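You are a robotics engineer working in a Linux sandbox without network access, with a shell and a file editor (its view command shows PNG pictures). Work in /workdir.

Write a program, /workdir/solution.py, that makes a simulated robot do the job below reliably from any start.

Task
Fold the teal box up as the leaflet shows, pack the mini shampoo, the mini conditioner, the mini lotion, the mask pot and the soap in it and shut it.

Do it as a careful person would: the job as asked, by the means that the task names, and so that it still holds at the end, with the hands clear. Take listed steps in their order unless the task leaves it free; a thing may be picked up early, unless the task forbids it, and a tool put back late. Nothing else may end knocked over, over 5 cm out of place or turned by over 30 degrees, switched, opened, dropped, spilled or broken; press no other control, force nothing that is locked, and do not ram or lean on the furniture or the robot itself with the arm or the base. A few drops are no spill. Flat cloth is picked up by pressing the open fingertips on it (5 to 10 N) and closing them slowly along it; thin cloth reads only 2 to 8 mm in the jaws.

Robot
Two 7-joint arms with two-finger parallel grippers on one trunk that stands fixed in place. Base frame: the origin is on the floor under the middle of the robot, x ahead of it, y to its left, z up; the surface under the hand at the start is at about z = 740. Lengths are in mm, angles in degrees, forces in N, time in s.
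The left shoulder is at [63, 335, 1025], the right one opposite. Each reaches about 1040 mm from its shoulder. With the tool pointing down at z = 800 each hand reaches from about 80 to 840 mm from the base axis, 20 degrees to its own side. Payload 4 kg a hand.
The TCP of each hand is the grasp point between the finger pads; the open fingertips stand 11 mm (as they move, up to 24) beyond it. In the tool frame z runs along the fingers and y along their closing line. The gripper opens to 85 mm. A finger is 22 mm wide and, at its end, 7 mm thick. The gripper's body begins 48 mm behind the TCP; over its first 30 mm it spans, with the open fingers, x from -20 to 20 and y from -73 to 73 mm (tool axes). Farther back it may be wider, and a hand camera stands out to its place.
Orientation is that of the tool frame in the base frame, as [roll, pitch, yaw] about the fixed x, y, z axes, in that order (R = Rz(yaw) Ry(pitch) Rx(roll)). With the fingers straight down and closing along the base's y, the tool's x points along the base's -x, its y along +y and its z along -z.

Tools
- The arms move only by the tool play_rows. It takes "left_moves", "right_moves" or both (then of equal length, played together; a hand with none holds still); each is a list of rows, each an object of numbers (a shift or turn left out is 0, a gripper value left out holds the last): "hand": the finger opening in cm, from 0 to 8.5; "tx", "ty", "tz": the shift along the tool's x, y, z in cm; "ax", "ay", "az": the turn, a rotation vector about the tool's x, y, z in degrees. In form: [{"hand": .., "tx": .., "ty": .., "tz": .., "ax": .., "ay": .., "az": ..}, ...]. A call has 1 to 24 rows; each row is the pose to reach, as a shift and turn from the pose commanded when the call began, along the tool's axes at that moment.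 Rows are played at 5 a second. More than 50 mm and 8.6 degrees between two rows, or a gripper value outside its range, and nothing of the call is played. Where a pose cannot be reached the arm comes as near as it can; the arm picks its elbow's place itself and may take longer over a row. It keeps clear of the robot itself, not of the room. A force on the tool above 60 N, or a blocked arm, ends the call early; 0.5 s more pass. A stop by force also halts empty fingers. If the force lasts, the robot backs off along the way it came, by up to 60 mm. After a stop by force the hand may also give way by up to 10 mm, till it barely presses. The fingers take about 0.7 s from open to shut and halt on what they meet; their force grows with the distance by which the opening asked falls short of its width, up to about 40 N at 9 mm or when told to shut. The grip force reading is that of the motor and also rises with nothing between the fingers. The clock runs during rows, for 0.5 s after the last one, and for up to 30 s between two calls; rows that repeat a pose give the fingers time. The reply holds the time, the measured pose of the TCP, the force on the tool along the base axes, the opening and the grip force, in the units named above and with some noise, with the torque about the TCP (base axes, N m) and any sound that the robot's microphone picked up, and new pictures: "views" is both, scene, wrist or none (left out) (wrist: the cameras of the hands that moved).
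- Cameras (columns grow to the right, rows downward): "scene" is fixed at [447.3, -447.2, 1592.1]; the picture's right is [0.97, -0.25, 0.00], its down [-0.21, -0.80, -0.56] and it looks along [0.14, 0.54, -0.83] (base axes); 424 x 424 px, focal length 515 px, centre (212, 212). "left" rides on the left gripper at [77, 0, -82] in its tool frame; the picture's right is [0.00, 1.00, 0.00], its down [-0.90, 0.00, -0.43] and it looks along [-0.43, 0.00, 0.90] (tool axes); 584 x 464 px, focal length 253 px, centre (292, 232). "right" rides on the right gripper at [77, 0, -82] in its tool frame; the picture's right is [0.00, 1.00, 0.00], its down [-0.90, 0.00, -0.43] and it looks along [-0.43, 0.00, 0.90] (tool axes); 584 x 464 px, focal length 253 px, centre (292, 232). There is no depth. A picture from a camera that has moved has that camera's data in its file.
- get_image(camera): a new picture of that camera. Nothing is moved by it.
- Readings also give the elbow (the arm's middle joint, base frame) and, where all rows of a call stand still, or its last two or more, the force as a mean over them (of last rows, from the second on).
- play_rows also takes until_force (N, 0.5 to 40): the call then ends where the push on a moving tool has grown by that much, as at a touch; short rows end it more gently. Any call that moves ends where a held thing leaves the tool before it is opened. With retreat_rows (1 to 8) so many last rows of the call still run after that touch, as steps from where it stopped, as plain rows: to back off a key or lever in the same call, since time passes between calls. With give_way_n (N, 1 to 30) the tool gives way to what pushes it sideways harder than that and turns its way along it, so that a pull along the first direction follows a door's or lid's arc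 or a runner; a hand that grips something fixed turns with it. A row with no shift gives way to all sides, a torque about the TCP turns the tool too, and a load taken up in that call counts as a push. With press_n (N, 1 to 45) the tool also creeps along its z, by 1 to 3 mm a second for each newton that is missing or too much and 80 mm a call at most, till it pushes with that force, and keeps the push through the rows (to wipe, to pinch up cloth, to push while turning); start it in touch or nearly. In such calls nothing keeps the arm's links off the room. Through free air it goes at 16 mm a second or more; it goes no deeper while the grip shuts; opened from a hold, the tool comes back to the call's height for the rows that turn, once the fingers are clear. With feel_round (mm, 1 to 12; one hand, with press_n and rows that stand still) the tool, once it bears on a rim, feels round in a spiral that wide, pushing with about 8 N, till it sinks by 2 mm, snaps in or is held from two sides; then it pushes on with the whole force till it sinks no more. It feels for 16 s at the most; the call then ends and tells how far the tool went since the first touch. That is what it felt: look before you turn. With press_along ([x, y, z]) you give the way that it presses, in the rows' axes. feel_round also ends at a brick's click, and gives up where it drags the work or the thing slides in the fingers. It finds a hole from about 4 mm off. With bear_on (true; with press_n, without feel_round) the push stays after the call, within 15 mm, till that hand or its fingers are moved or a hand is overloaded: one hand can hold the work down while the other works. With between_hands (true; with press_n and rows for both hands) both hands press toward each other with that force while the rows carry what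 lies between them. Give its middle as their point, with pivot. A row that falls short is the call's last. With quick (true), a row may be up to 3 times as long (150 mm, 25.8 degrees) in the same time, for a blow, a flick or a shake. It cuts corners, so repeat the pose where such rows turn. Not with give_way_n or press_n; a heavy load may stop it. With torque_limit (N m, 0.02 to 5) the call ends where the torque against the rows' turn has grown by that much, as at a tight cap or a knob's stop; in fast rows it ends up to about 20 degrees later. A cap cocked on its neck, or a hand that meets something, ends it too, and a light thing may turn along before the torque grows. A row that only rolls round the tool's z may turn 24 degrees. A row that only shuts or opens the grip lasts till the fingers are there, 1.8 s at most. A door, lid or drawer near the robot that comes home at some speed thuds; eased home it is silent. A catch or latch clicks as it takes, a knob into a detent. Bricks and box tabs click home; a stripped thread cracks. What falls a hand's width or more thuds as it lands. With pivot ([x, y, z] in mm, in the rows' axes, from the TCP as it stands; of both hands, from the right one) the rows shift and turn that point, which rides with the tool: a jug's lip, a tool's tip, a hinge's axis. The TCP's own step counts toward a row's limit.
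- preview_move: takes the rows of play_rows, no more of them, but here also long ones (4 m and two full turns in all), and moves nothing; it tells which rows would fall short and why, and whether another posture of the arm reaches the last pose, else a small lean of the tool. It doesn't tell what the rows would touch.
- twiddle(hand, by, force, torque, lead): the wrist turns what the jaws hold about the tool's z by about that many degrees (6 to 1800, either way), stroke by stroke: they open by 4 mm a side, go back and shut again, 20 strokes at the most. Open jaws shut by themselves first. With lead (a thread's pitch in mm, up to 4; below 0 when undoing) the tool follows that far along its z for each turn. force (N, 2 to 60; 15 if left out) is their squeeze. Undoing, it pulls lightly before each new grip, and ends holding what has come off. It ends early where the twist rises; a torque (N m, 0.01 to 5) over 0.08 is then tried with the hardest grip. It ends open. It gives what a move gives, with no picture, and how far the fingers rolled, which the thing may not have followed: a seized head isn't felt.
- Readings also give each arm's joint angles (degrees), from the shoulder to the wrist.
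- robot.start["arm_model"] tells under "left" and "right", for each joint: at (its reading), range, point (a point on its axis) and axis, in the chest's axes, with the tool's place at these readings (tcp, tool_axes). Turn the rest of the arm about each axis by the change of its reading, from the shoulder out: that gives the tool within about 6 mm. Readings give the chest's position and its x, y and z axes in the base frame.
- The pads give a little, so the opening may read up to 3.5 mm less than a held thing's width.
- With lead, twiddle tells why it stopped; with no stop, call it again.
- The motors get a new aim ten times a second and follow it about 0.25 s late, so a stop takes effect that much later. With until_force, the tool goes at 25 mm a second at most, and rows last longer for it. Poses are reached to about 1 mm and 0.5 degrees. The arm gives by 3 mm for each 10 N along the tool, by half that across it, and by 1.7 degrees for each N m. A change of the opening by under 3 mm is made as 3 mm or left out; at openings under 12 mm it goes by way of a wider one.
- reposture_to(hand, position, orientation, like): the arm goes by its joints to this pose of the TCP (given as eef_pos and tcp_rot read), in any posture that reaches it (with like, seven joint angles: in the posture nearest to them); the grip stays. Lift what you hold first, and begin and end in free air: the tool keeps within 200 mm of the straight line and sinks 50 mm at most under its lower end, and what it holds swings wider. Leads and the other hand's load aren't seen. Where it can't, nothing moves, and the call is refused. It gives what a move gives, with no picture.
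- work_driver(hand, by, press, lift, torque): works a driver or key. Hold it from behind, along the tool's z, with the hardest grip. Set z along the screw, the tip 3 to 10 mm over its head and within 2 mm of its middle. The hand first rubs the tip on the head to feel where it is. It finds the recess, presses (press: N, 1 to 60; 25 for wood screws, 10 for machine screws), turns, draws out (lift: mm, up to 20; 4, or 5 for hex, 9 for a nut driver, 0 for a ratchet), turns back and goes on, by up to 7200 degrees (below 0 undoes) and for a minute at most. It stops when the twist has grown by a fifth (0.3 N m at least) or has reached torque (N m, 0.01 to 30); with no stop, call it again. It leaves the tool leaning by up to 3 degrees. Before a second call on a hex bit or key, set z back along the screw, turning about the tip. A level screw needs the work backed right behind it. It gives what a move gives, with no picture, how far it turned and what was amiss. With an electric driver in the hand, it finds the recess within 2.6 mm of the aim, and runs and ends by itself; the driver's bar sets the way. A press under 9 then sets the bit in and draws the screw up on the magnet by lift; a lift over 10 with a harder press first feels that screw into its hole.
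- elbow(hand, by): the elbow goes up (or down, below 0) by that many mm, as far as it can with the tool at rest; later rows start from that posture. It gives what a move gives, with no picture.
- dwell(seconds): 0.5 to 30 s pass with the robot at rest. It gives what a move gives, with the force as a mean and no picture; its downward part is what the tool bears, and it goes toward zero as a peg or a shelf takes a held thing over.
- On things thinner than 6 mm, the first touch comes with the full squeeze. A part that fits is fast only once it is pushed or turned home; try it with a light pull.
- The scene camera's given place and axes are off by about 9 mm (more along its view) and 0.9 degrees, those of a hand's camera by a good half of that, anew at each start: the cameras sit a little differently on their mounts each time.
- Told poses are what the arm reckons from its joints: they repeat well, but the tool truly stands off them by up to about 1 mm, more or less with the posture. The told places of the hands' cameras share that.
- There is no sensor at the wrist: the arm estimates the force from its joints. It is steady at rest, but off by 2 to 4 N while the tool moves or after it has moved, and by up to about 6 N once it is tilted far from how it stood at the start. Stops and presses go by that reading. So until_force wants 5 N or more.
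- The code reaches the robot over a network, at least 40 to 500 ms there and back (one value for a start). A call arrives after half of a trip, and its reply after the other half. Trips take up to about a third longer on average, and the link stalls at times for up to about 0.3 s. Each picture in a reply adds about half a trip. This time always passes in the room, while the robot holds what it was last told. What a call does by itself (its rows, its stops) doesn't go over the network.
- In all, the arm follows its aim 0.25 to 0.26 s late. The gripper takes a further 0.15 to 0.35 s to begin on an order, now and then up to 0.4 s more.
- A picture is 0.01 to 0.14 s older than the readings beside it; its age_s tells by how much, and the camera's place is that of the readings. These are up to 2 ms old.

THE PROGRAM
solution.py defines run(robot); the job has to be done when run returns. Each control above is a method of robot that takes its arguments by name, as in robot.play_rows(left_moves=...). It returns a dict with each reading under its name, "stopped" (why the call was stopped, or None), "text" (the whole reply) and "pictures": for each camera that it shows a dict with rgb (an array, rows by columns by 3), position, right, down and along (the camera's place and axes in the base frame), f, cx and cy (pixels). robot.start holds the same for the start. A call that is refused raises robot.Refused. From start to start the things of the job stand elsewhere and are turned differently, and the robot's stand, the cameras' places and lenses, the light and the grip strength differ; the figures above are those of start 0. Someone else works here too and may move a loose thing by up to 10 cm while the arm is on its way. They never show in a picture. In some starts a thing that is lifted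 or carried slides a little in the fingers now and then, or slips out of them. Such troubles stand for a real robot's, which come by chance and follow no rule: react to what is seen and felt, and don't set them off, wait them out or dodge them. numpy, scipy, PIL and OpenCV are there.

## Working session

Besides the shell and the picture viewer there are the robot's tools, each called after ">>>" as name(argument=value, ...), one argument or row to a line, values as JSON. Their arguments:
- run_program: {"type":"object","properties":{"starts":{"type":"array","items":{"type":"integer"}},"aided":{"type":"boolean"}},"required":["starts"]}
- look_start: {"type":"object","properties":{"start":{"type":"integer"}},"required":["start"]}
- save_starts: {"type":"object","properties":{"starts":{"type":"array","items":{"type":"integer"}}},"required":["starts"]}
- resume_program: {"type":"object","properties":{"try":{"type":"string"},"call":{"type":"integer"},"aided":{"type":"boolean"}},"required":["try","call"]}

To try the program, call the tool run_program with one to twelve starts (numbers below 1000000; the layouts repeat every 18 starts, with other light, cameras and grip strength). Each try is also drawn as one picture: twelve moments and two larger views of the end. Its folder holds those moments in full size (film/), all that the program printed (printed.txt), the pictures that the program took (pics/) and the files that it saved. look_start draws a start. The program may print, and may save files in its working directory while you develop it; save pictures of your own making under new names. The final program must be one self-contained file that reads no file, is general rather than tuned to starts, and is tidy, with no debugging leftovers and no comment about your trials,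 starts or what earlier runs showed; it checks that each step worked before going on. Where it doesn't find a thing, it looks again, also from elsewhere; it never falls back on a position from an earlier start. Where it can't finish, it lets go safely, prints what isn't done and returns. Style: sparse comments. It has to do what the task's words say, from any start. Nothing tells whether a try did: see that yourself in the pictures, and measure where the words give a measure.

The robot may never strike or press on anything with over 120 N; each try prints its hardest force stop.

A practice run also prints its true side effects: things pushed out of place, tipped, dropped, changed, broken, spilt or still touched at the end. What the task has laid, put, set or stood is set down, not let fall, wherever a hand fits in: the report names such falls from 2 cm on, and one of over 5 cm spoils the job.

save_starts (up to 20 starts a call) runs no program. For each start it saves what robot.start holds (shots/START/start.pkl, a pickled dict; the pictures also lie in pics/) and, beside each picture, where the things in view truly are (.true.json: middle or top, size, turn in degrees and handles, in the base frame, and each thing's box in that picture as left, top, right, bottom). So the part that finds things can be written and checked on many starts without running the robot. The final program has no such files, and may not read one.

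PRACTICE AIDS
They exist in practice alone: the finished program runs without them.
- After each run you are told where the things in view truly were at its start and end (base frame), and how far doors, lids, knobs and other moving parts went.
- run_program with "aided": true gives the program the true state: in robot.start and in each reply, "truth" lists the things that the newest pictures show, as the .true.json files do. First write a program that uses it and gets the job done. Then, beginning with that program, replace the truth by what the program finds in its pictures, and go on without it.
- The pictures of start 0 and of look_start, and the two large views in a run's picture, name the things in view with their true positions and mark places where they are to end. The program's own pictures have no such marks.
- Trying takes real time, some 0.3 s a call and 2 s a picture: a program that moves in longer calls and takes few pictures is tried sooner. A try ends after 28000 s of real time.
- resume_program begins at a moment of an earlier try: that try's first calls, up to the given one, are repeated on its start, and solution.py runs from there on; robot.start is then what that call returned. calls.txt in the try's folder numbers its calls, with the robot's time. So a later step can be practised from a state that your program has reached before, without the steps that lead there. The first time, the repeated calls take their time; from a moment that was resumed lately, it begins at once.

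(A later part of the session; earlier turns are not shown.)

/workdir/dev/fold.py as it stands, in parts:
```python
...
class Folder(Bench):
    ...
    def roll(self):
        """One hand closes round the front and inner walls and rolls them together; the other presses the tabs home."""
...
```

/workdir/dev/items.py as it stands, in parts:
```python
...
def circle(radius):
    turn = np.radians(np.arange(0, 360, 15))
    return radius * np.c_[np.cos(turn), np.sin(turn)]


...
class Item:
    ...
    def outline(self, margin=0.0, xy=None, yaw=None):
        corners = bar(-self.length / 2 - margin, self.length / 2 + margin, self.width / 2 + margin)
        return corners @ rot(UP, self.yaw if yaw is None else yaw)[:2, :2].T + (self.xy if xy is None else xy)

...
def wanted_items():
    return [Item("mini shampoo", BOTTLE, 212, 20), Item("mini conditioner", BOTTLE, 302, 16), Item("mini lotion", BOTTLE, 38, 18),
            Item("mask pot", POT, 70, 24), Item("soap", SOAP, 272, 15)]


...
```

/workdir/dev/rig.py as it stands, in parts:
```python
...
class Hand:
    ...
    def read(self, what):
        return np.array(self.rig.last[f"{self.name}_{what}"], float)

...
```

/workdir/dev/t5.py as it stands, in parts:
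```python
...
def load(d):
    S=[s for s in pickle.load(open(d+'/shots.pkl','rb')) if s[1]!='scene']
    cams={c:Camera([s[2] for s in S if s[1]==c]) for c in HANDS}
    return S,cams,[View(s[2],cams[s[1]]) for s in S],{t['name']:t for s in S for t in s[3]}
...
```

```bash
cd /workdir/dev; cat dbg.py r.py t5.py t7.py x9.py; echo ------; cat x8.py
```

```text
np.set_printoptions(precision=1, suppress=True, linewidth=250)
_LOG = open("log.txt", "w")
def log(*a): print(*a, file=_LOG, flush=True)
def truth(r): return {t["name"]: t for t in r.get("truth", [])}
SHORT = {k: "".join(w[0] for w in k.split()) for k in PANELS}
def true_update(rig, box):
    T = truth(rig.last)
    if "teal box" in T:
        box.x, box.y = T["teal box"]["centre"][:2]; box.yaw = T["teal box"]["yaw"]
    for k, v in T.items():
        if "now" in v: box.angle[k[9:]] = v["now"]
def state(tag, rig, box, hands=None):
    T = truth(rig.last); b = T.get("teal box", {})
    s = f"{tag:16s} t={rig.last['time']:.0f} box={b.get('centre')},{b.get('yaw')},{b.get('tilt')} "
    s += " ".join(f"{SHORT[k[9:]]}={v['now']:.0f}" for k, v in sorted(T.items()) if "now" in v and abs(v["now"]) >= 0.5)
    for h in hands or rig.hands:
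        s += f" |{h.name[0]} {box.local(h.tip())} F{rot(UP, box.yaw).T @ h.read('force')}"
    snd = [l for l in rig.last["text"].split("\n") if not l.startswith(("left_", "right_", "time", "chest", "left joints", "right joints", "taken", "stopped"))]
    snd += [f"{k}={v}" for k, v in rig.last.items() if not k.startswith(("left", "right", "time", "chest", "text", "pictures", "truth", "stopped", "arm_model", "taken", "heard"))]
    log(s, *snd)
def snap(rig, *cams):
    for c in cams or ("scene",): rig.last = {**rig.last, **rig.robot.get_image(camera=c)}
def resume(robot, start=8):
    import pickle
    log(list(robot.start.keys()))
    first = dict(robot.start)
    if "arm_model" not in first:
        first["arm_model"] = pickle.load(open(f"/workdir/shots/{start}/start.pkl", "rb"))["arm_model"]
    first.update(robot.dwell(seconds=0.5))
    robot.start = first
    rig = Rig(robot); box = Carton(0, 0, 0)
    for h in rig.hands:
        if h.opening < 3: h.opening = 0.0
    for c in ("left", "right", "scene"):
        snap(rig, c); true_update(rig, box)
    state("resume", rig, box)
    return rig, box


def run(robot):
    import pickle
    rig = Rig(robot)
    shots = []
    def take(tag):
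        for c in HANDS:
            r = robot.get_image(camera=c)
            shots.append((tag, c, r["pictures"][c], r.get("truth"), rig.last[c + "_eef_pos"], rig.last[c + "_tcp_rot"], rig.last[c + "_joint angles"]))
    rig.play({h: h.rows([(np.r_[min(h.tip()[0], 470), h.tip()[1], 1075], None)]) for h in rig.hands})
    for h in (rig.right, rig.left):
        R = tool_frame(-UP, [-0.9, -0.45 * h.side, 0]); p = np.array([470, h.side * 240, 1090.])
        rig.last = rig.robot.reposture_to(hand=h.name, position=list(p), orientation=list(Rotation.from_matrix(R).as_euler("xyz", degrees=True)), like=[-18, 23, -41, 90, 17, 75, 130])
        h.aim = h.pose(); log(h.name, h.read("joint angles"), rig.last["time"])
    take(0)
    for k, cam in enumerate(([0.3, -1], [1, 0.3], [0, 1])):
        rig.play({h: h.rows([(None, tool_frame(-UP, [cam[0], cam[1] * h.side, 0])), (None, None)], turn=22) for h in rig.hands})
        log([h.read("joint angles") for h in rig.hands], rig.last["time"])
        take(k + 1)
    for k, cam in enumerate(([0, 1], [0.3, -1])):
        via = [([1, 0], 930)] * k + [(cam, 930)]
        rig.play({h: h.rows([(np.array([470, h.side * 240, z]), tool_frame(-UP, [c[0], c[1] * h.side, 0])) for c, z in via] + [(None, None)], turn=8) for h in rig.hands})
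        log([h.read("joint angles") for h in rig.hands], rig.last["time"])
        take(k + 4)
    r = robot.get_image(camera="scene"); shots.append((9, "scene", r["pictures"]["scene"], r.get("truth"), 0, 0, 0))
    pickle.dump(shots, open("shots.pkl", "wb"))
import pickle, glob, time
for f in ('kin','carton','see'): exec(open(f+'.py').read())
np.set_printoptions(precision=2, suppress=True, linewidth=200)
def load(d):
    S=[s for s in pickle.load(open(d+'/shots.pkl','rb')) if s[1]!='scene']
    cams={c:Camera([s[2] for s in S if s[1]==c]) for c in HANDS}
    return S,cams,[View(s[2],cams[s[1]]) for s in S],{t['name']:t for s in S for t in s[3]}
if __name__=='__main__':
  for d in sorted(glob.glob('../runs/048*')):
    t0=time.time()
    S,cams,views,T=load(d); T=T['teal box']
    box=flat_blank(0,0,0,740.); search_box(box,views,np.arange(0,360,3)); t1=time.time()
    e=lambda:np.array([box['x']-T['centre'][0],box['y']-T['centre'][1],wrap(box['yaw']-T['yaw'])])
    e0=e()
    sd,sup=fit(box,views,dict(x=20,y=20,yaw=5),list(cams.values()),(16,10,6,3,2,2))
    print(d[-7:],e0,e(),cams['left'].mount,cams['right'].mount,sum(sup.values()),1/cams['left'].gain*TABLE_TINT,'%.1f %.1f'%(t1-t0,time.time()-t1))
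exec(open('t5.py').read().split("if __name__")[0]); exec(open('items.py').read())
mos=[]
for d in sorted(glob.glob('../runs/048*')):
    S,cams,views,T=load(d); b=T['teal box']
    box=flat_blank(*b['centre'][:2],b['yaw'],740.); fit(box,views,dict(x=20,y=20,yaw=5),list(cams.values()),(16,10,6,3,2,2))
    out=d[-7:]; t0=time.time()
    its=wanted_items()
    for it in its:
        t=T[it.name]; c=np.array(t['centre']); ty=t['yaw']+(90 if it.cap else 0)
        err=lambda s:' %.2f(%.0f,%.0f,%.0f)'%(s,*(it.xy-c[:2]),(it.yaw-ty+it.period/2)%it.period-it.period/2) if it.xy is not None else ' %.2f none'%s
        out+=' |'+err(it.find(views,box,740,(150,-700),(950,700)))
        cand=[(np.linalg.norm(v.pose()[0]-c),k) for k,v in enumerate(views) if (abs(v.project(c)-[292,140])<[240,110]).all()]
        if cand: out+=err(it.find([views[min(cand)[1]]],box,740,c[:2]-130,c[:2]+130))
    print(out,'%.1f'%(time.time()-t0))
    tb=Table(views,box,its); plan=tb.plan
    im=np.clip(plan.mean(views,[v.rgb for v in views],740)*190,0,255).astype(np.uint8); im[tb.taken,0]=255; im[~tb.taken&~tb.bare,2]=160
    im=im[::-1,::-1].copy(); cv2.putText(im,'%d'%tb.edge,(0,280),0,.6,(255,255,0))
    mos.append(im)
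mos.append(mos[0]*0)
cv2.imwrite('/workdir/pics/v.png',np.vstack([np.hstack(mos[:4]),np.hstack(mos[4:])])[...,::-1])


def cap_pose(box, rise, f, x, gap):
    """One fingertip x mm down the flap, the other on the lid, which stands `rise` degrees open."""
    angles = {"back wall": 90, "lid": 90 - rise, "lid flap": f}
    Rf, tf = box.placing("lid flap", angles)
    Rl, tl = box.placing("lid", angles)
    low = Rf @ [0, 270.6 + x, -1.5] + tf
    rel = Rl.T @ (low - tl)
    high = Rl @ [0, rel[1] - np.sqrt(gap ** 2 - (rel[2] + 1.5) ** 2), -1.5] + tl
    across = box.local(high) - box.local(low)
    return low, high, np.degrees(np.arctan2(across[2], across[1]))


def shut3(rig, box, F, K, rest=62):
    back = box.way(0, 1)
    RF = leaning(-back, 50, box.way(-1, 0))
    F.travel(against(box.at(0, -79, 34), -back, RF) - 10 * back, RF, TABLE + 100, gap=0)
    F.shift(10 * back, step=5); state("brace", rig, box)
    R = leaning(back, 55, back)
    p = lid_tip(box, R, 22, 0, 118)
    K.travel(p + back * 50, R, TABLE + 200, gap=0)
    def push(bw, lid, d, lean):
        R = leaning(back, lean, back)
        return lid_tip(box, R, bw, lid, d), R
    K.move([push(*s) for s in ((22, 0, 118, 55), (35, 3, 118, 55), (45, 6, 118, 50), (55, 15, 118, 45), (65, 20, 105, 45), (78, 22, 90, 45), (88, 28, 75, 45), (90, 40, 65, 45), (90, 50, 62, 48), (90, 60, 62, 50), (90, 67, 62, 50))], step=12)
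    look(rig, box, "right", "scene")
    F.shift(-back * 40, step=10); state("F away", rig, box)
    g = 42.0
    def cap(rise, f, x):
        low, high, lean = cap_pose(box, rise, f, x, g)
        return (low + high) / 2, leaning(-back, lean, box.way(-1, 0))
    p, R = cap(28, rest - 15, 18)
    F.go(box.at(0, -130, 125), R, gap=g)
    F.go(p + 8 * UP); F.move([cap(24, rest - 10, 18)], step=5); state("cap", rig, box)
    RK = leaning(back, 35, back)
    K.shift(8 * UP + 8 * back, step=5); state("K off", rig, box)
    K.go(box.at(0, 110, 75), RK)
    stop = against(box.at(0, 78, 44), back, RK)
    K.go(stop + 25 * back); K.go(stop, step=6); state("K stop", rig, box)
    for s in ((23, 65, 20), (22, 75, 22), (21, 85, 23), (21, 95, 24), (21, 106, 24), (18, 106, 24), (15, 104, 22), (12, 100, 17)):
        F.move([cap(*s)], step=5, turn=4); state(str(s), rig, box)
    look(rig, box, "left", "scene")
    low, high, lean = cap_pose(box, 12, 100, 17, g)
    for l in (lean * 2 / 3, lean / 3, 0):
        across = back * np.cos(np.radians(l)) + UP * np.sin(np.radians(l))
        F.go(high - across * g / 2, leaning(-back, l, box.way(-1, 0))); state("roll", rig, box)
    for k in (0.25, 0.5, 0.75, 1.0, 1.1):
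        goal = high + (box.at(0, -41, 53) - high) * k
        F.go(goal - back * g / 2 , step=4); state("down", rig, box); log(rig.last.get("heard"))
    dwell(rig, 4)
    K.shift(back * 30, step=6); state("K away", rig, box)
    F.sync()
    for _ in range(4):
        F.shift(3 * UP, step=4); state("F up", rig, box)
    F.shift(60 * UP - back * 80); F.shift(80 * UP - back * 60); look(rig, box, "left", "right", "scene")
    dwell(rig, 15); state("later", rig, box)
------


SIDEWAYS, DOWNWARD = 1.8, 3.3


def arc(length, degrees):
    """Where the outer corner of a panel's edge is: (outward, up) from its crease."""
    c, s = np.cos(np.radians(degrees)), np.sin(np.radians(degrees))
    return np.array([length * c + 1.5 * s, length * s - 1.5 * c])


def edge_way(length, upto, last_push=5.0):
    way = []
    for a, push, down, s in ((0, 24, 0, 0), (8, 24, 0, 0), (16, 24, 1, 0), (24, 22, 4, 0), (32, 18, 6, 0.5), (40, 14, 7, 2), (50, 10, 7, 5), (60, 8, 7, 6.5), (75, 6, 7, 6.5), (90, 5, 7, 6.5), (105, 4, 7, 6.5)):
        if a < upto:
            way.append((arc(length, a) + [6.0 - push / SIDEWAYS, -s - down / DOWNWARD], a))
    for a in [a for a in (120, 135, 150) if a < upto - 5] + [upto]:
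        push = last_push if a == upto else 5.0
        way.append((arc(length - 9, a) + [6.0 - push * np.sin(np.radians(a)) / SIDEWAYS, push * np.cos(np.radians(a)) / DOWNWARD], a))
    return way


def stroke(rig, box, hand, R, crease, out, length, way, seconds, leave):
    hand.travel(crease + out * (length + 14) + 8 * UP, R, TABLE + 90, gap=0)
    hand.touch(-15 * UP)
    floor = hand.tip()[2]
    at = lambda q: np.r_[(crease + out * q[0])[:2], floor + 1.5 + q[1]]
    hand.go(at((length + 7, -1.5)), step=5)
    for q, tag in way:
        hand.go(at(q), step=4); state("stroke %s" % (tag,), rig, box, [hand]); log("      lag", box.local(hand.aimed_tip()) - box.local(hand.tip()))
    dwell(rig, seconds); state("dwelt", rig, box, [hand])
    hand.move([(at(q), None) for q in leave], step=15); state("free", rig, box)


def crease(rig, box, hand, R, name, length, upto, last_push=5.0, seconds=4, y=None):
    _, c, out, _ = PANELS[name]
    leave = [arc(length - 9, a) + [6, 0] for a in (135, 115)] + [np.array([12.0, length + 8]), np.array([25.0, length + 25])]
    stroke(rig, box, hand, R, box.at(*c) if y is None else box.at(c[0], y), box.way(*out), length, edge_way(length, upto, last_push), seconds, leave)


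def sides2(rig, box, F, K, upto, push):
    for name, s, pusher, holder in (("right side", 1, K, F), ("left side", -1, F, K)):
        out = box.way(s, 0)
        cam = box.way(0, 1) * (1 if pusher is F else -1)
        hold(rig, box, holder, -s * 40, 0, cam, -cam, 38, lean=out * 4)
        R = tool_frame(-UP, cam)
        look(rig, box, "scene")
        crease(rig, box, pusher, R, name, 51, upto, push)
        pusher.travel(box.at(s * 130, 0, 150) - cam * 100, R, TABLE + 100)
        let_go(rig, box, holder)
        holder.travel(box.at(0, 0, 150) + cam * 200, holder.aim[1], TABLE + 100)
    look(rig, box, "left", "right")


def crease_roll(rig, box, F, K, top):
    out = box.way(0, -1)
    let_go(rig, box, K)
    hold(rig, box, K, 0, 0, -out, -out, 42, lean=out * 5, tilt=30)
    R = tool_frame(-UP, box.way(-1, 0))
    link = lambda w: 6.8 * np.array([np.cos(np.radians(w)), np.sin(np.radians(w))])
    way = []
    stages = [(0, 0, 24, 0, 0), (4, 4, 24, 0, 0), (9, 9, 22, 0, 0), (13, 13, 16, 0, 0), (25, 15, 12, 2, 0), (38, 15, 10, 5, 2.5)]
    if top > 45: stages += [(top, 15, 9, 10, 6.5)]
    for iw, F_, off in ((18, 28, 4), (30, 24, 12), (45, 18, 20), (60, 14, 28), (75, 12, 35), (90, 10, 40), (105, 8, 45)):
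        slope = np.radians(top + off)
        stages.append((top, iw, F_ * np.cos(slope), F_ * np.sin(slope), 6.5))
    for w, iw, push, down, s in stages:
        if w + iw <= 125:
            q = link(w) + arc(48.2, w + iw) + [6.0 - push / SIDEWAYS, -s - down / DOWNWARD]
        else:
            q = link(w) + arc(39.0, w + iw) + [6.0 - push / SIDEWAYS, -down / DOWNWARD]
        way.append((q, (w, iw)))
    leave = [link(30) + arc(39.0, a) + [6, 0] for a in (135, 115)] + [np.array([18.0, 62]), np.array([35.0, 75])]
    stroke(rig, box, F, R, box.at(0, -127.7), out, 55.0, way, 2, leave)


def seat2(rig, box, F, K):
    let_go(rig, box, K)
    side = box.way(1, 0)
    R = leaning(side, 30, side)
    K.travel(box.at(55, 25, 100), R, TABLE + 100)
    K.travel(against(box.at(50, -72, 66), UP, R), R, TABLE + 70)
    K.touch(-20 * UP); state("touch", rig, box)
    K.wait(8, press_n=35, press_along=list(R.T @ -UP)); state("seat", rig, box); log(rig.last.get("heard"))
    heard = rig.last.get("heard")
    K.shift(40 * UP); K.sync()
    K.travel(box.at(60, 150, 150), R, TABLE + 100)
    F.move([(box.at(0, -73, 12), None)] * 4, gap=40); state("open", rig, box)
    F.shift(70 * UP); state("up", rig, box)
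    look(rig, box, "left")
    return box.angle["front wall"] > 85


def wings2(rig, box, F, K, wing, flap):
    back = box.way(0, 1)
    K.travel(box.at(0, 330, 150), K.aim[1], TABLE + 120)
    for name, s in (("right lid wing", 1), ("left lid wing", -1)):
        out = box.way(s, 0)
        hold(rig, box, F, -s * 40, 205, -back, -back, 38, lean=out * 4, tilt=30)
        R = tool_frame(-UP, back)
        look(rig, box, "scene")
        crease(rig, box, K, R, name, 41.7, wing, y=208)
        K.travel(box.at(0, 330, 150), R, TABLE + 100)
        let_go(rig, box, F)
    hold(rig, box, F, 0, 160, -back, -back, 45, lean=back * 5, tilt=30)
    R = tool_frame(-UP, box.way(-1, 0))
    look(rig, box, "right")
    crease(rig, box, K, R, "lid flap", 43.4, flap)
    K.shift(60 * UP)
    let_go(rig, box, F)
    look(rig, box, "left", "right", "scene")
```

View /workdir/start0/pics/000_scene.png

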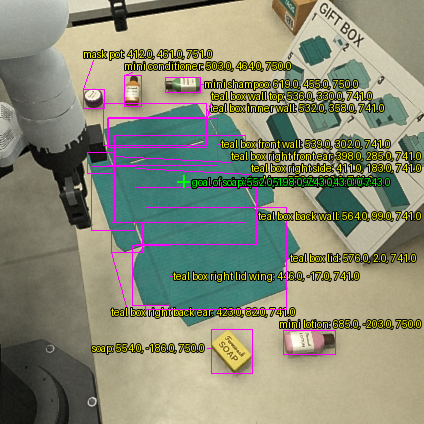

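```bash
cd /workdir/dev; cat layouts.py; ls ../runs | tail -20; ls ../runs/048_start0; cat ../shots/0/pics/*scene.true.json | head -c 3500
```

```text
import json, glob, pickle, numpy as np, cv2
exec(open('/workdir/dev/kin.py').read()); exec(open('/workdir/dev/carton.py').read())
tiles=[]
for s in range(18):
    T={}
    for f in glob.glob(f'/workdir/shots/{s}/pics/*.true.json'):
        t=json.load(open(f))
        for x in (t if isinstance(t,list) else t.get('things',t)): T[x['name']]=x
    st=pickle.load(open(f'/workdir/shots/{s}/start.pkl','rb'))
    b=T['teal box']; L=T.get('leaflet')
    others=[k for k in T if not k.startswith(('teal','mini','mask','soap','leaflet'))]
    print(s,b['centre'],b['yaw'],'leaf',L and (L['centre'],L['yaw'],L['size']),[(k,T[k].get('centre')) for k in others],'chest',st['chest position'],np.round(st['chest axes'][0],2))
    # rectified scene
    pic=st['pictures']['scene']
    xs=np.arange(1100,100,-3.2); ys=np.arange(650,-650,-3.2)
    X,Y=np.meshgrid(xs,ys,indexing='ij'); P=np.stack([X,Y,np.full_like(X,b['foot_top_z'][0])],-1)
    img=np.zeros(X.shape+(3,),np.uint8)
    for c in ('left','right','scene'):
        pic=st['pictures'][c]
        d=P-pic['position']; z=d@pic['along']; u=pic['cx']+pic['f']*(d@pic['right'])/z; v=pic['cy']+pic['f']*(d@pic['down'])/z
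        h,w=pic['rgb'].shape[:2]
        ok=(z>0)&(u>0)&(u<w-1)&(v>0)&(v<h-1)
        r=cv2.remap(np.ascontiguousarray(pic['rgb']),u.astype('f4'),v.astype('f4'),cv2.INTER_LINEAR)
        img[ok]=r[ok]
    img=img[:,:,::-1].copy()
    px=lambda p:(int((650-p[1])/3.2),int((1100-p[0])/3.2))
    def rect(c,sz,yaw,col):
        R=rot(UP,yaw); pts=[px(np.array(c)+R@[a*sz[0]/2,b_*sz[1]/2,0]) for a,b_ in((1,1),(1,-1),(-1,-1),(-1,1))]
        cv2.polylines(img,[np.array(pts)],True,col,1)
    for k,x in T.items():
        if k.startswith(('mini','mask','soap','leaflet')): rect(x['centre'],x['size'],x['yaw'],(0,0,255))
    box=Carton(*b['centre'][:2],b['yaw'])
    for n,(_,_,_,o) in PANELS.items(): cv2.polylines(img,[np.array([px(box.at(*q)) for q in o])],True,(0,255,255),1)
    cv2.putText(img,str(s),(5,20),0,0.7,(255,255,255),2)
    for x in (200,400,600,800): cv2.line(img,(0,px((x,0))[1]),(12,px((x,0))[1]),(255,255,255),1)
    tiles.append(img)
for k in range(2):
    cv2.imwrite(f'/workdir/pics/lay{k}.png',np.vstack([np.hstack(tiles[9*k+3*i:9*k+3*i+3]) for i in range(3)]))
043_start8
044_start8
045_start8
046_start0
046_start1
046_start2
046_start3
046_start4
046_start5
046_start6
046_start7
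046_start8
047_start4
048_start0
048_start11
048_start12
048_start14
048_start16
048_start17
048_start3
calls.txt
film
film.png
log.txt
pics
printed.txt
shots.pkl
solution.py
{"time_s": 0.0, "things": [{"name": "teal box", "centre": [552.0, 200.0, 741.0], "size": [233.0, 153.0, 3.0], "yaw": -173.0, "tilt": 0, "foot_top_z": [740.0, 743.0], "box": [114, 135, 245, 222]}, {"name": "mini shampoo", "centre": [619.0, 455.0, 750.0], "size": [34.0, 82.0, 21.0], "yaw": 78.0, "tilt": 0, "foot_top_z": [740.0, 761.0], "box": [165, 77, 200, 92]}, {"name": "teal box inside", "top": [552.0, 198.0, 743.0], "size": [206.0, 116.0], "yaw": -173.0}, {"name": "mini conditioner", "centre": [503.0, 464.0, 750.0], "size": [34.0, 82.0, 21.0], "yaw": -15.0, "tilt": 0, "foot_top_z": [740.0, 761.0], "box": [124, 75, 141, 106]}, {"name": "mini lotion", "centre": [685.0, -203.0, 750.0], "size": [34.0, 82.0, 21.0], "yaw": -99.0, "tilt": 0, "foot_top_z": [740.0, 761.0], "box": [283, 330, 335, 354]}, {"name": "mask pot", "centre": [412.0, 461.0, 751.0], "size": [43.0, 43.0, 22.0], "yaw": 54.0, "tilt": 0, "foot_top_z": [740.0, 762.0], "box": [83, 89, 104, 108]}, {"name": "soap", "centre": [554.0, -186.0, 750.0], "size": [60.0, 40.0, 20.0], "yaw": -64.0, "tilt": 0, "foot_top_z": [740.0, 760.0], "box": [211, 329, 252, 373]}, {"name": "teal box right lid wing", "centre": [446.0, -17.0, 741.0], "handles": [[432.0, -31.0, 741.0]], "moves": "turns", "axis": [-0.12, 0.99, 0.0], "pivot": [465.0, -11.0, 741.0], "now": 0.0, "shut_open": [90.0, 0.0], "box": [132, 245, 169, 305]}, {"name": "teal box right back ear", "centre": [423.0, 82.0, 741.0], "handles": [[430.0, 61.0, 741.0]], "moves": "turns", "axis": [-0.99, -0.12, 0.0], "pivot": [419.0, 110.0, 741.0], "now": 0.0, "shut_open": [90.0, 0.0], "box": [111, 222, 142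, 252]}, {"name": "teal box inner wall", "centre": [532.0, 358.0, 741.0], "handles": [[530.0, 375.0, 741.0]], "moves": "turns", "axis": [0.99, 0.12, 0.0], "pivot": [535.0, 333.0, 741.0], "now": -0.0, "shut_open": [90.0, 0.0], "box": [103, 103, 206, 145]}, {"name": "teal box wall top", "centre": [536.0, 330.0, 741.0], "moves": "turns", "axis": [0.99, 0.12, 0.0], "pivot": [536.0, 327.0, 741.0], "now": -0.0, "shut_open": [90.0, 0.0], "box": [108, 117, 207, 147]}, {"name": "teal box front wall", "centre": [539.0, 302.0, 741.0], "moves": "turns", "axis": [0.99, 0.12, 0.0], "pivot": [542.0, 276.0, 741.0], "now": -0.0, "shut_open": [90.0, 0.0], "box": [107, 118, 217, 165]}, {"name": "teal box right side", "centre": [411.0, 183.0, 741.0], "moves": "turns", "axis": [-0.12, 0.99, 0.0], "pivot": [436.0, 186.0, 741.0], "now": 0.0, "shut_open": [90.0, 0.0], "box": [91, 166, 135, 230]}, {"name": "teal box right front ear", "centre": [398.0, 285.0, 741.0], "handles": [[400.0, 308.0, 741.0]], "moves": "turns", "axis": [0.99, 0.12, 0.0], "pivot": [401.0, 255.0, 741.0], "now": -0.0, "shut_open": [90.0, 0.0], "box": [87, 152, 113, 173]}, {"name": "teal box lid", "centre": [576.0, 2.0, 741.0], "moves": "turns", "axis": [-0.99, -0.12, 0.0], "pivot": [567.0, 73.0, 741.0], "now": 0.0, "shut_open": [90.0, 0.0], "box": [145, 207, 286, 309]}, {"name": "teal box back wall", "centre": [564.0, 99.0, 741.0], "moves": "turns", "axis": [-0.99, -0.12, 0.0], "pivot": [561.0, 124.0, 741.0], "now": -0.0, "shut_open": [90.0, 0.0], "box": [135, 187, 256, 244]}]}
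```

View /workdir/pics/lay0.png

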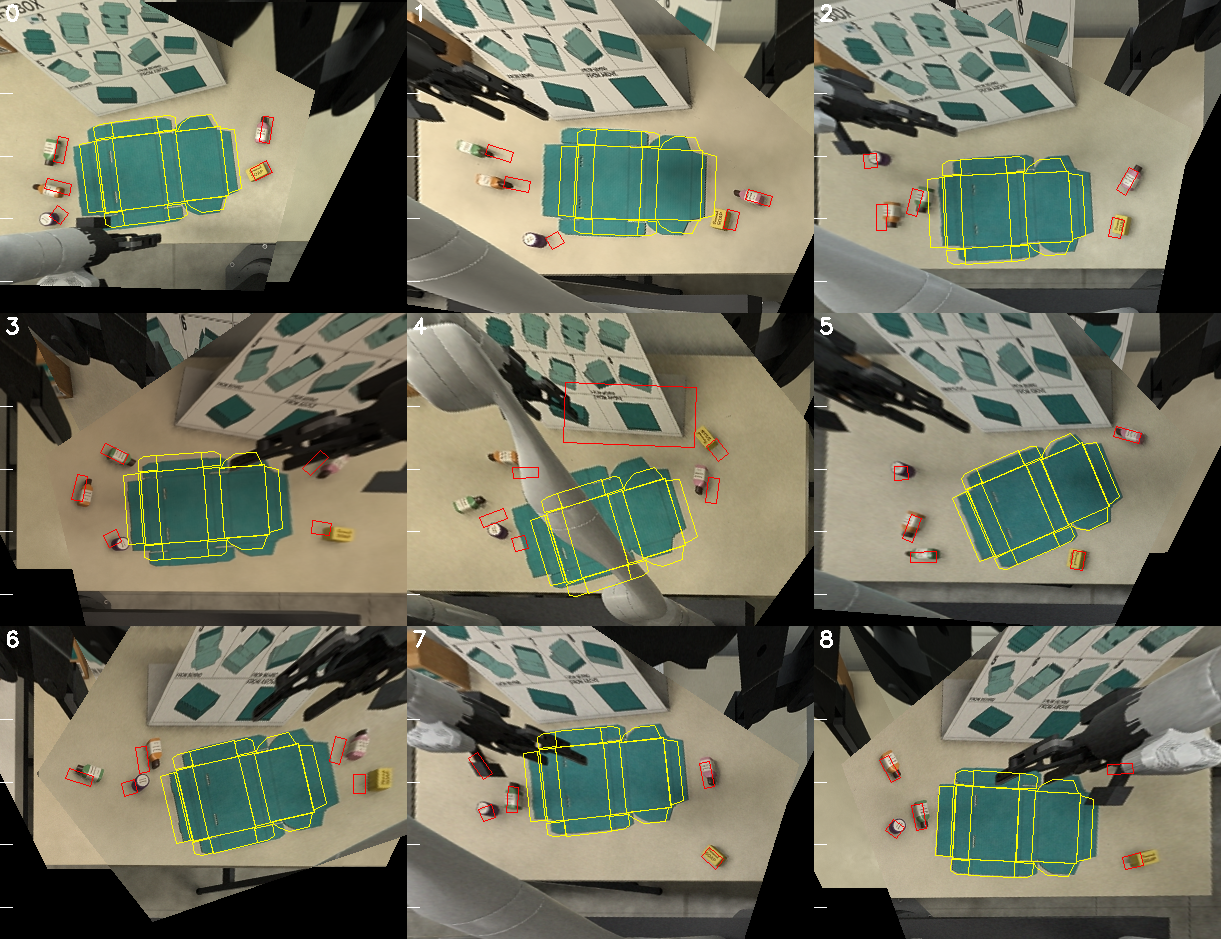

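View /workdir/pics/lay1.png

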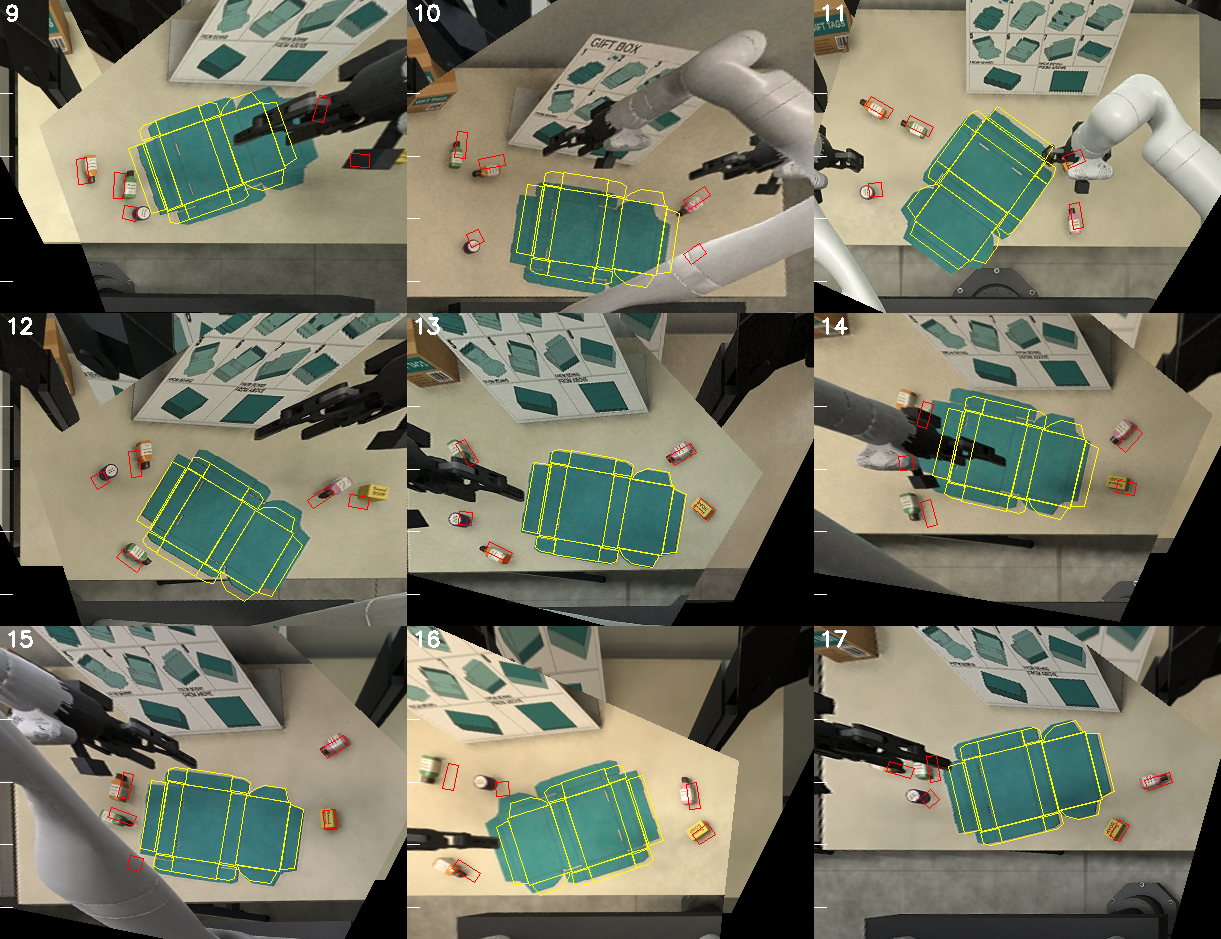

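```bash
cd /workdir/dev; cat > t8.py <<'EOF'
import json, glob, pickle
for f in ('kin','carton','see','items'): exec(open(f+'.py').read())
for s in range(18):
    T={}
    for f in glob.glob(f'/workdir/shots/{s}/pics/*.true.json'):
        for x in json.load(open(f))['things']: T[x['name']]=x
    st=pickle.load(open(f'/workdir/shots/{s}/start.pkl','rb'))
    its=[i for i in wanted_items() if i.name in T]
    for i in its: i.xy=np.array(T[i.name]['centre'][:2]); i.yaw=T[i.name]['yaw']+(90 if i.cap else 0)
    def pts(i):
        if i.period==1: return circle(21.5)+i.xy
        o=i.outline(); return np.concatenate([np.linspace(a,b,12) for a,b in zip(o,np.roll(o,-1,0))])
    gap=min(np.linalg.norm(pts(a)[:,None]-pts(b),axis=2).min() for a in its for b in its if a is not b)
    b=T['teal box']
    print(s,len(its),'box',b['centre'][:2],b['yaw'],'reach',[int(np.hypot(i.xy[0]-63,abs(i.xy[1])-335)) for i in its],'gap %.0f'%gap,'L',st['left_eef_pos'],'R',st['right_eef_pos'],st['chest position'], b['foot_top_z'])
EOF
python3 t8.py; head -30 ../runs/048_start0/calls.txt; cat ../runs/048_start0/printed.txt | head
```

```text
0 5 box [552.0, 200.0] -173.0 reach [568, 458, 635, 371, 513] gap 49 L [493.6, 386.4, 1016.6] R [375.8, 14.6, 982.6] [-0.0, -0.0, 1024.8] [740.0, 743.0]
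1 5 box [515.0, -22.0] 178.0 reach [546, 448, 426, 311, 336] gap 45 L [484.7, 245.9, 1020.4] R [504.6, -201.5, 1017.2] [0.1, -0.1, 1024.8] [740.0, 743.0]
2 5 box [426.0, 100.0] -177.0 reach [389, 354, 457, 539, 306] gap 62 L [491.1, 390.4, 983.2] R [534.1, -100.7, 1025.3] [0.1, 0.1, 1024.8] [740.0, 743.0]
3 5 box [483.0, 66.0] -176.0 reach [589, 480, 557, 318, 350] gap 87 L [474.2, 265.5, 1030.7] R [527.1, -130.8, 1031.7] [0.0, 0.0, 1024.8] [740.0, 743.0]
4 5 box [385.0, 49.0] -163.0 reach [383, 530, 469, 302, 598] gap 54 L [486.3, 307.7, 1067.1] R [531.8, -111.6, 994.0] [-0.0, -0.1, 1024.8] [740.0, 743.0]
5 5 box [477.0, -3.0] -157.0 reach [257, 348, 646, 525, 282] gap 32 L [523.9, 260.7, 1028.1] R [516.3, -171.2, 1005.7] [0.1, 0.1, 1024.8] [740.0, 743.0]
6 5 box [553.0, -66.0] -167.0 reach [555, 625, 645, 527, 556] gap 36 L [514.9, 173.5, 1026.6] R [516.8, -266.5, 1015.5] [-0.1, 0.1, 1024.6] [740.0, 743.0]
7 5 box [602.0, 86.0] -174.0 reach [481, 595, 560, 441, 294] gap 41 L [510.7, 269.3, 1002.4] R [516.2, -171.2, 994.7] [-0.0, -0.1, 1024.9] [740.0, 743.0]
8 5 box [466.0, 74.0] 177.0 reach [425, 583, 579, 392, 286] gap 45 L [454.2, 297.9, 1025.4] R [524.0, -143.9, 1007.7] [-0.1, 0.1, 1024.8] [740.0, 743.0]
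9 5 box [579.0, 30.0] -161.0 reach [448, 491, 689, 369, 549] gap 29 L [507.0, 195.6, 1013.4] R [496.8, -220.2, 973.1] [0.1, 0.1, 1024.8] [740.0, 743.0]
10 5 box [371.0, 102.0] 171.0 reach [590, 519, 408, 291, 231] gap 41 L [512.9, 361.3, 1007.6] R [458.5, -37.8, 994.3] [0.1, -0.0, 1024.8] [740.0, 743.0]
11 5 box [548.0, 80.0] 54.0 reach [633, 701, 375, 445, 550] gap 58 L [490.5, 422.0, 1082.4] R [532.7, -106.3, 984.9] [-0.0, 0.1, 1024.7] [740.0, 743.0]
12 5 box [437.0, 0.0] 149.0 reach [264, 566, 450, 502, 462] gap 51 L [487.1, 241.5, 1043.9] R [500.4, -213.2, 998.0] [0.1, -0.0, 1024.8] [740.0, 743.0]
13 5 box [481.0, 81.0] 170.0 reach [601, 271, 593, 400, 409] gap 86 L [481.7, 429.9, 1028.4] R [375.2, -29.3, 1065.5] [0.3, -0.1, 1024.9] [740.0, 743.0]
14 5 box [645.0, 68.0] 167.0 reach [399, 712, 632, 557, 477] gap 91 L [486.3, 242.6, 1031.6] R [511.8, -184.8, 989.5] [0.1, -0.1, 1024.7] [740.0, 743.0]
15 5 box [467.0, 4.0] 171.0 reach [433, 533, 656, 300, 424] gap 37 L [509.2, 189.8, 1002.5] R [474.6, -265.4, 1015.4] [0.1, -0.0, 1024.8] [740.0, 743.0]
16 5 box [461.0, 36.0] 18.0 reach [580, 282, 496, 515, 371] gap 56 L [500.4, 289.9, 983.8] R [373.0, -50.7, 1037.9] [0.1, 0.0, 1024.8] [740.0, 743.0]
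17 5 box [587.0, 17.0] -166.0 reach [583, 577, 551, 486, 383] gap 32 L [481.6, 252.0, 1052.6] R [521.1, -153.6, 1022.1] [-0.0, -0.0, 1024.7] [740.0, 743.0]
1 1.2 s play_rows
2 4.7 s reposture_to
3 19.9 s reposture_to
4 20.1 s get_image
5 20.4 s get_image
6 22.5 s play_rows
7 22.7 s get_image
8 22.9 s get_image
9 25.2 s play_rows
10 25.4 s get_image
11 25.6 s get_image
12 27.7 s play_rows
13 27.9 s get_image
14 28.1 s get_image
15 29.9 s play_rows
16 30.1 s get_image
17 30.3 s get_image
18 35.7 s play_rows
19 35.9 s get_image
20 36.1 s get_image
21 36.4 s get_image
```

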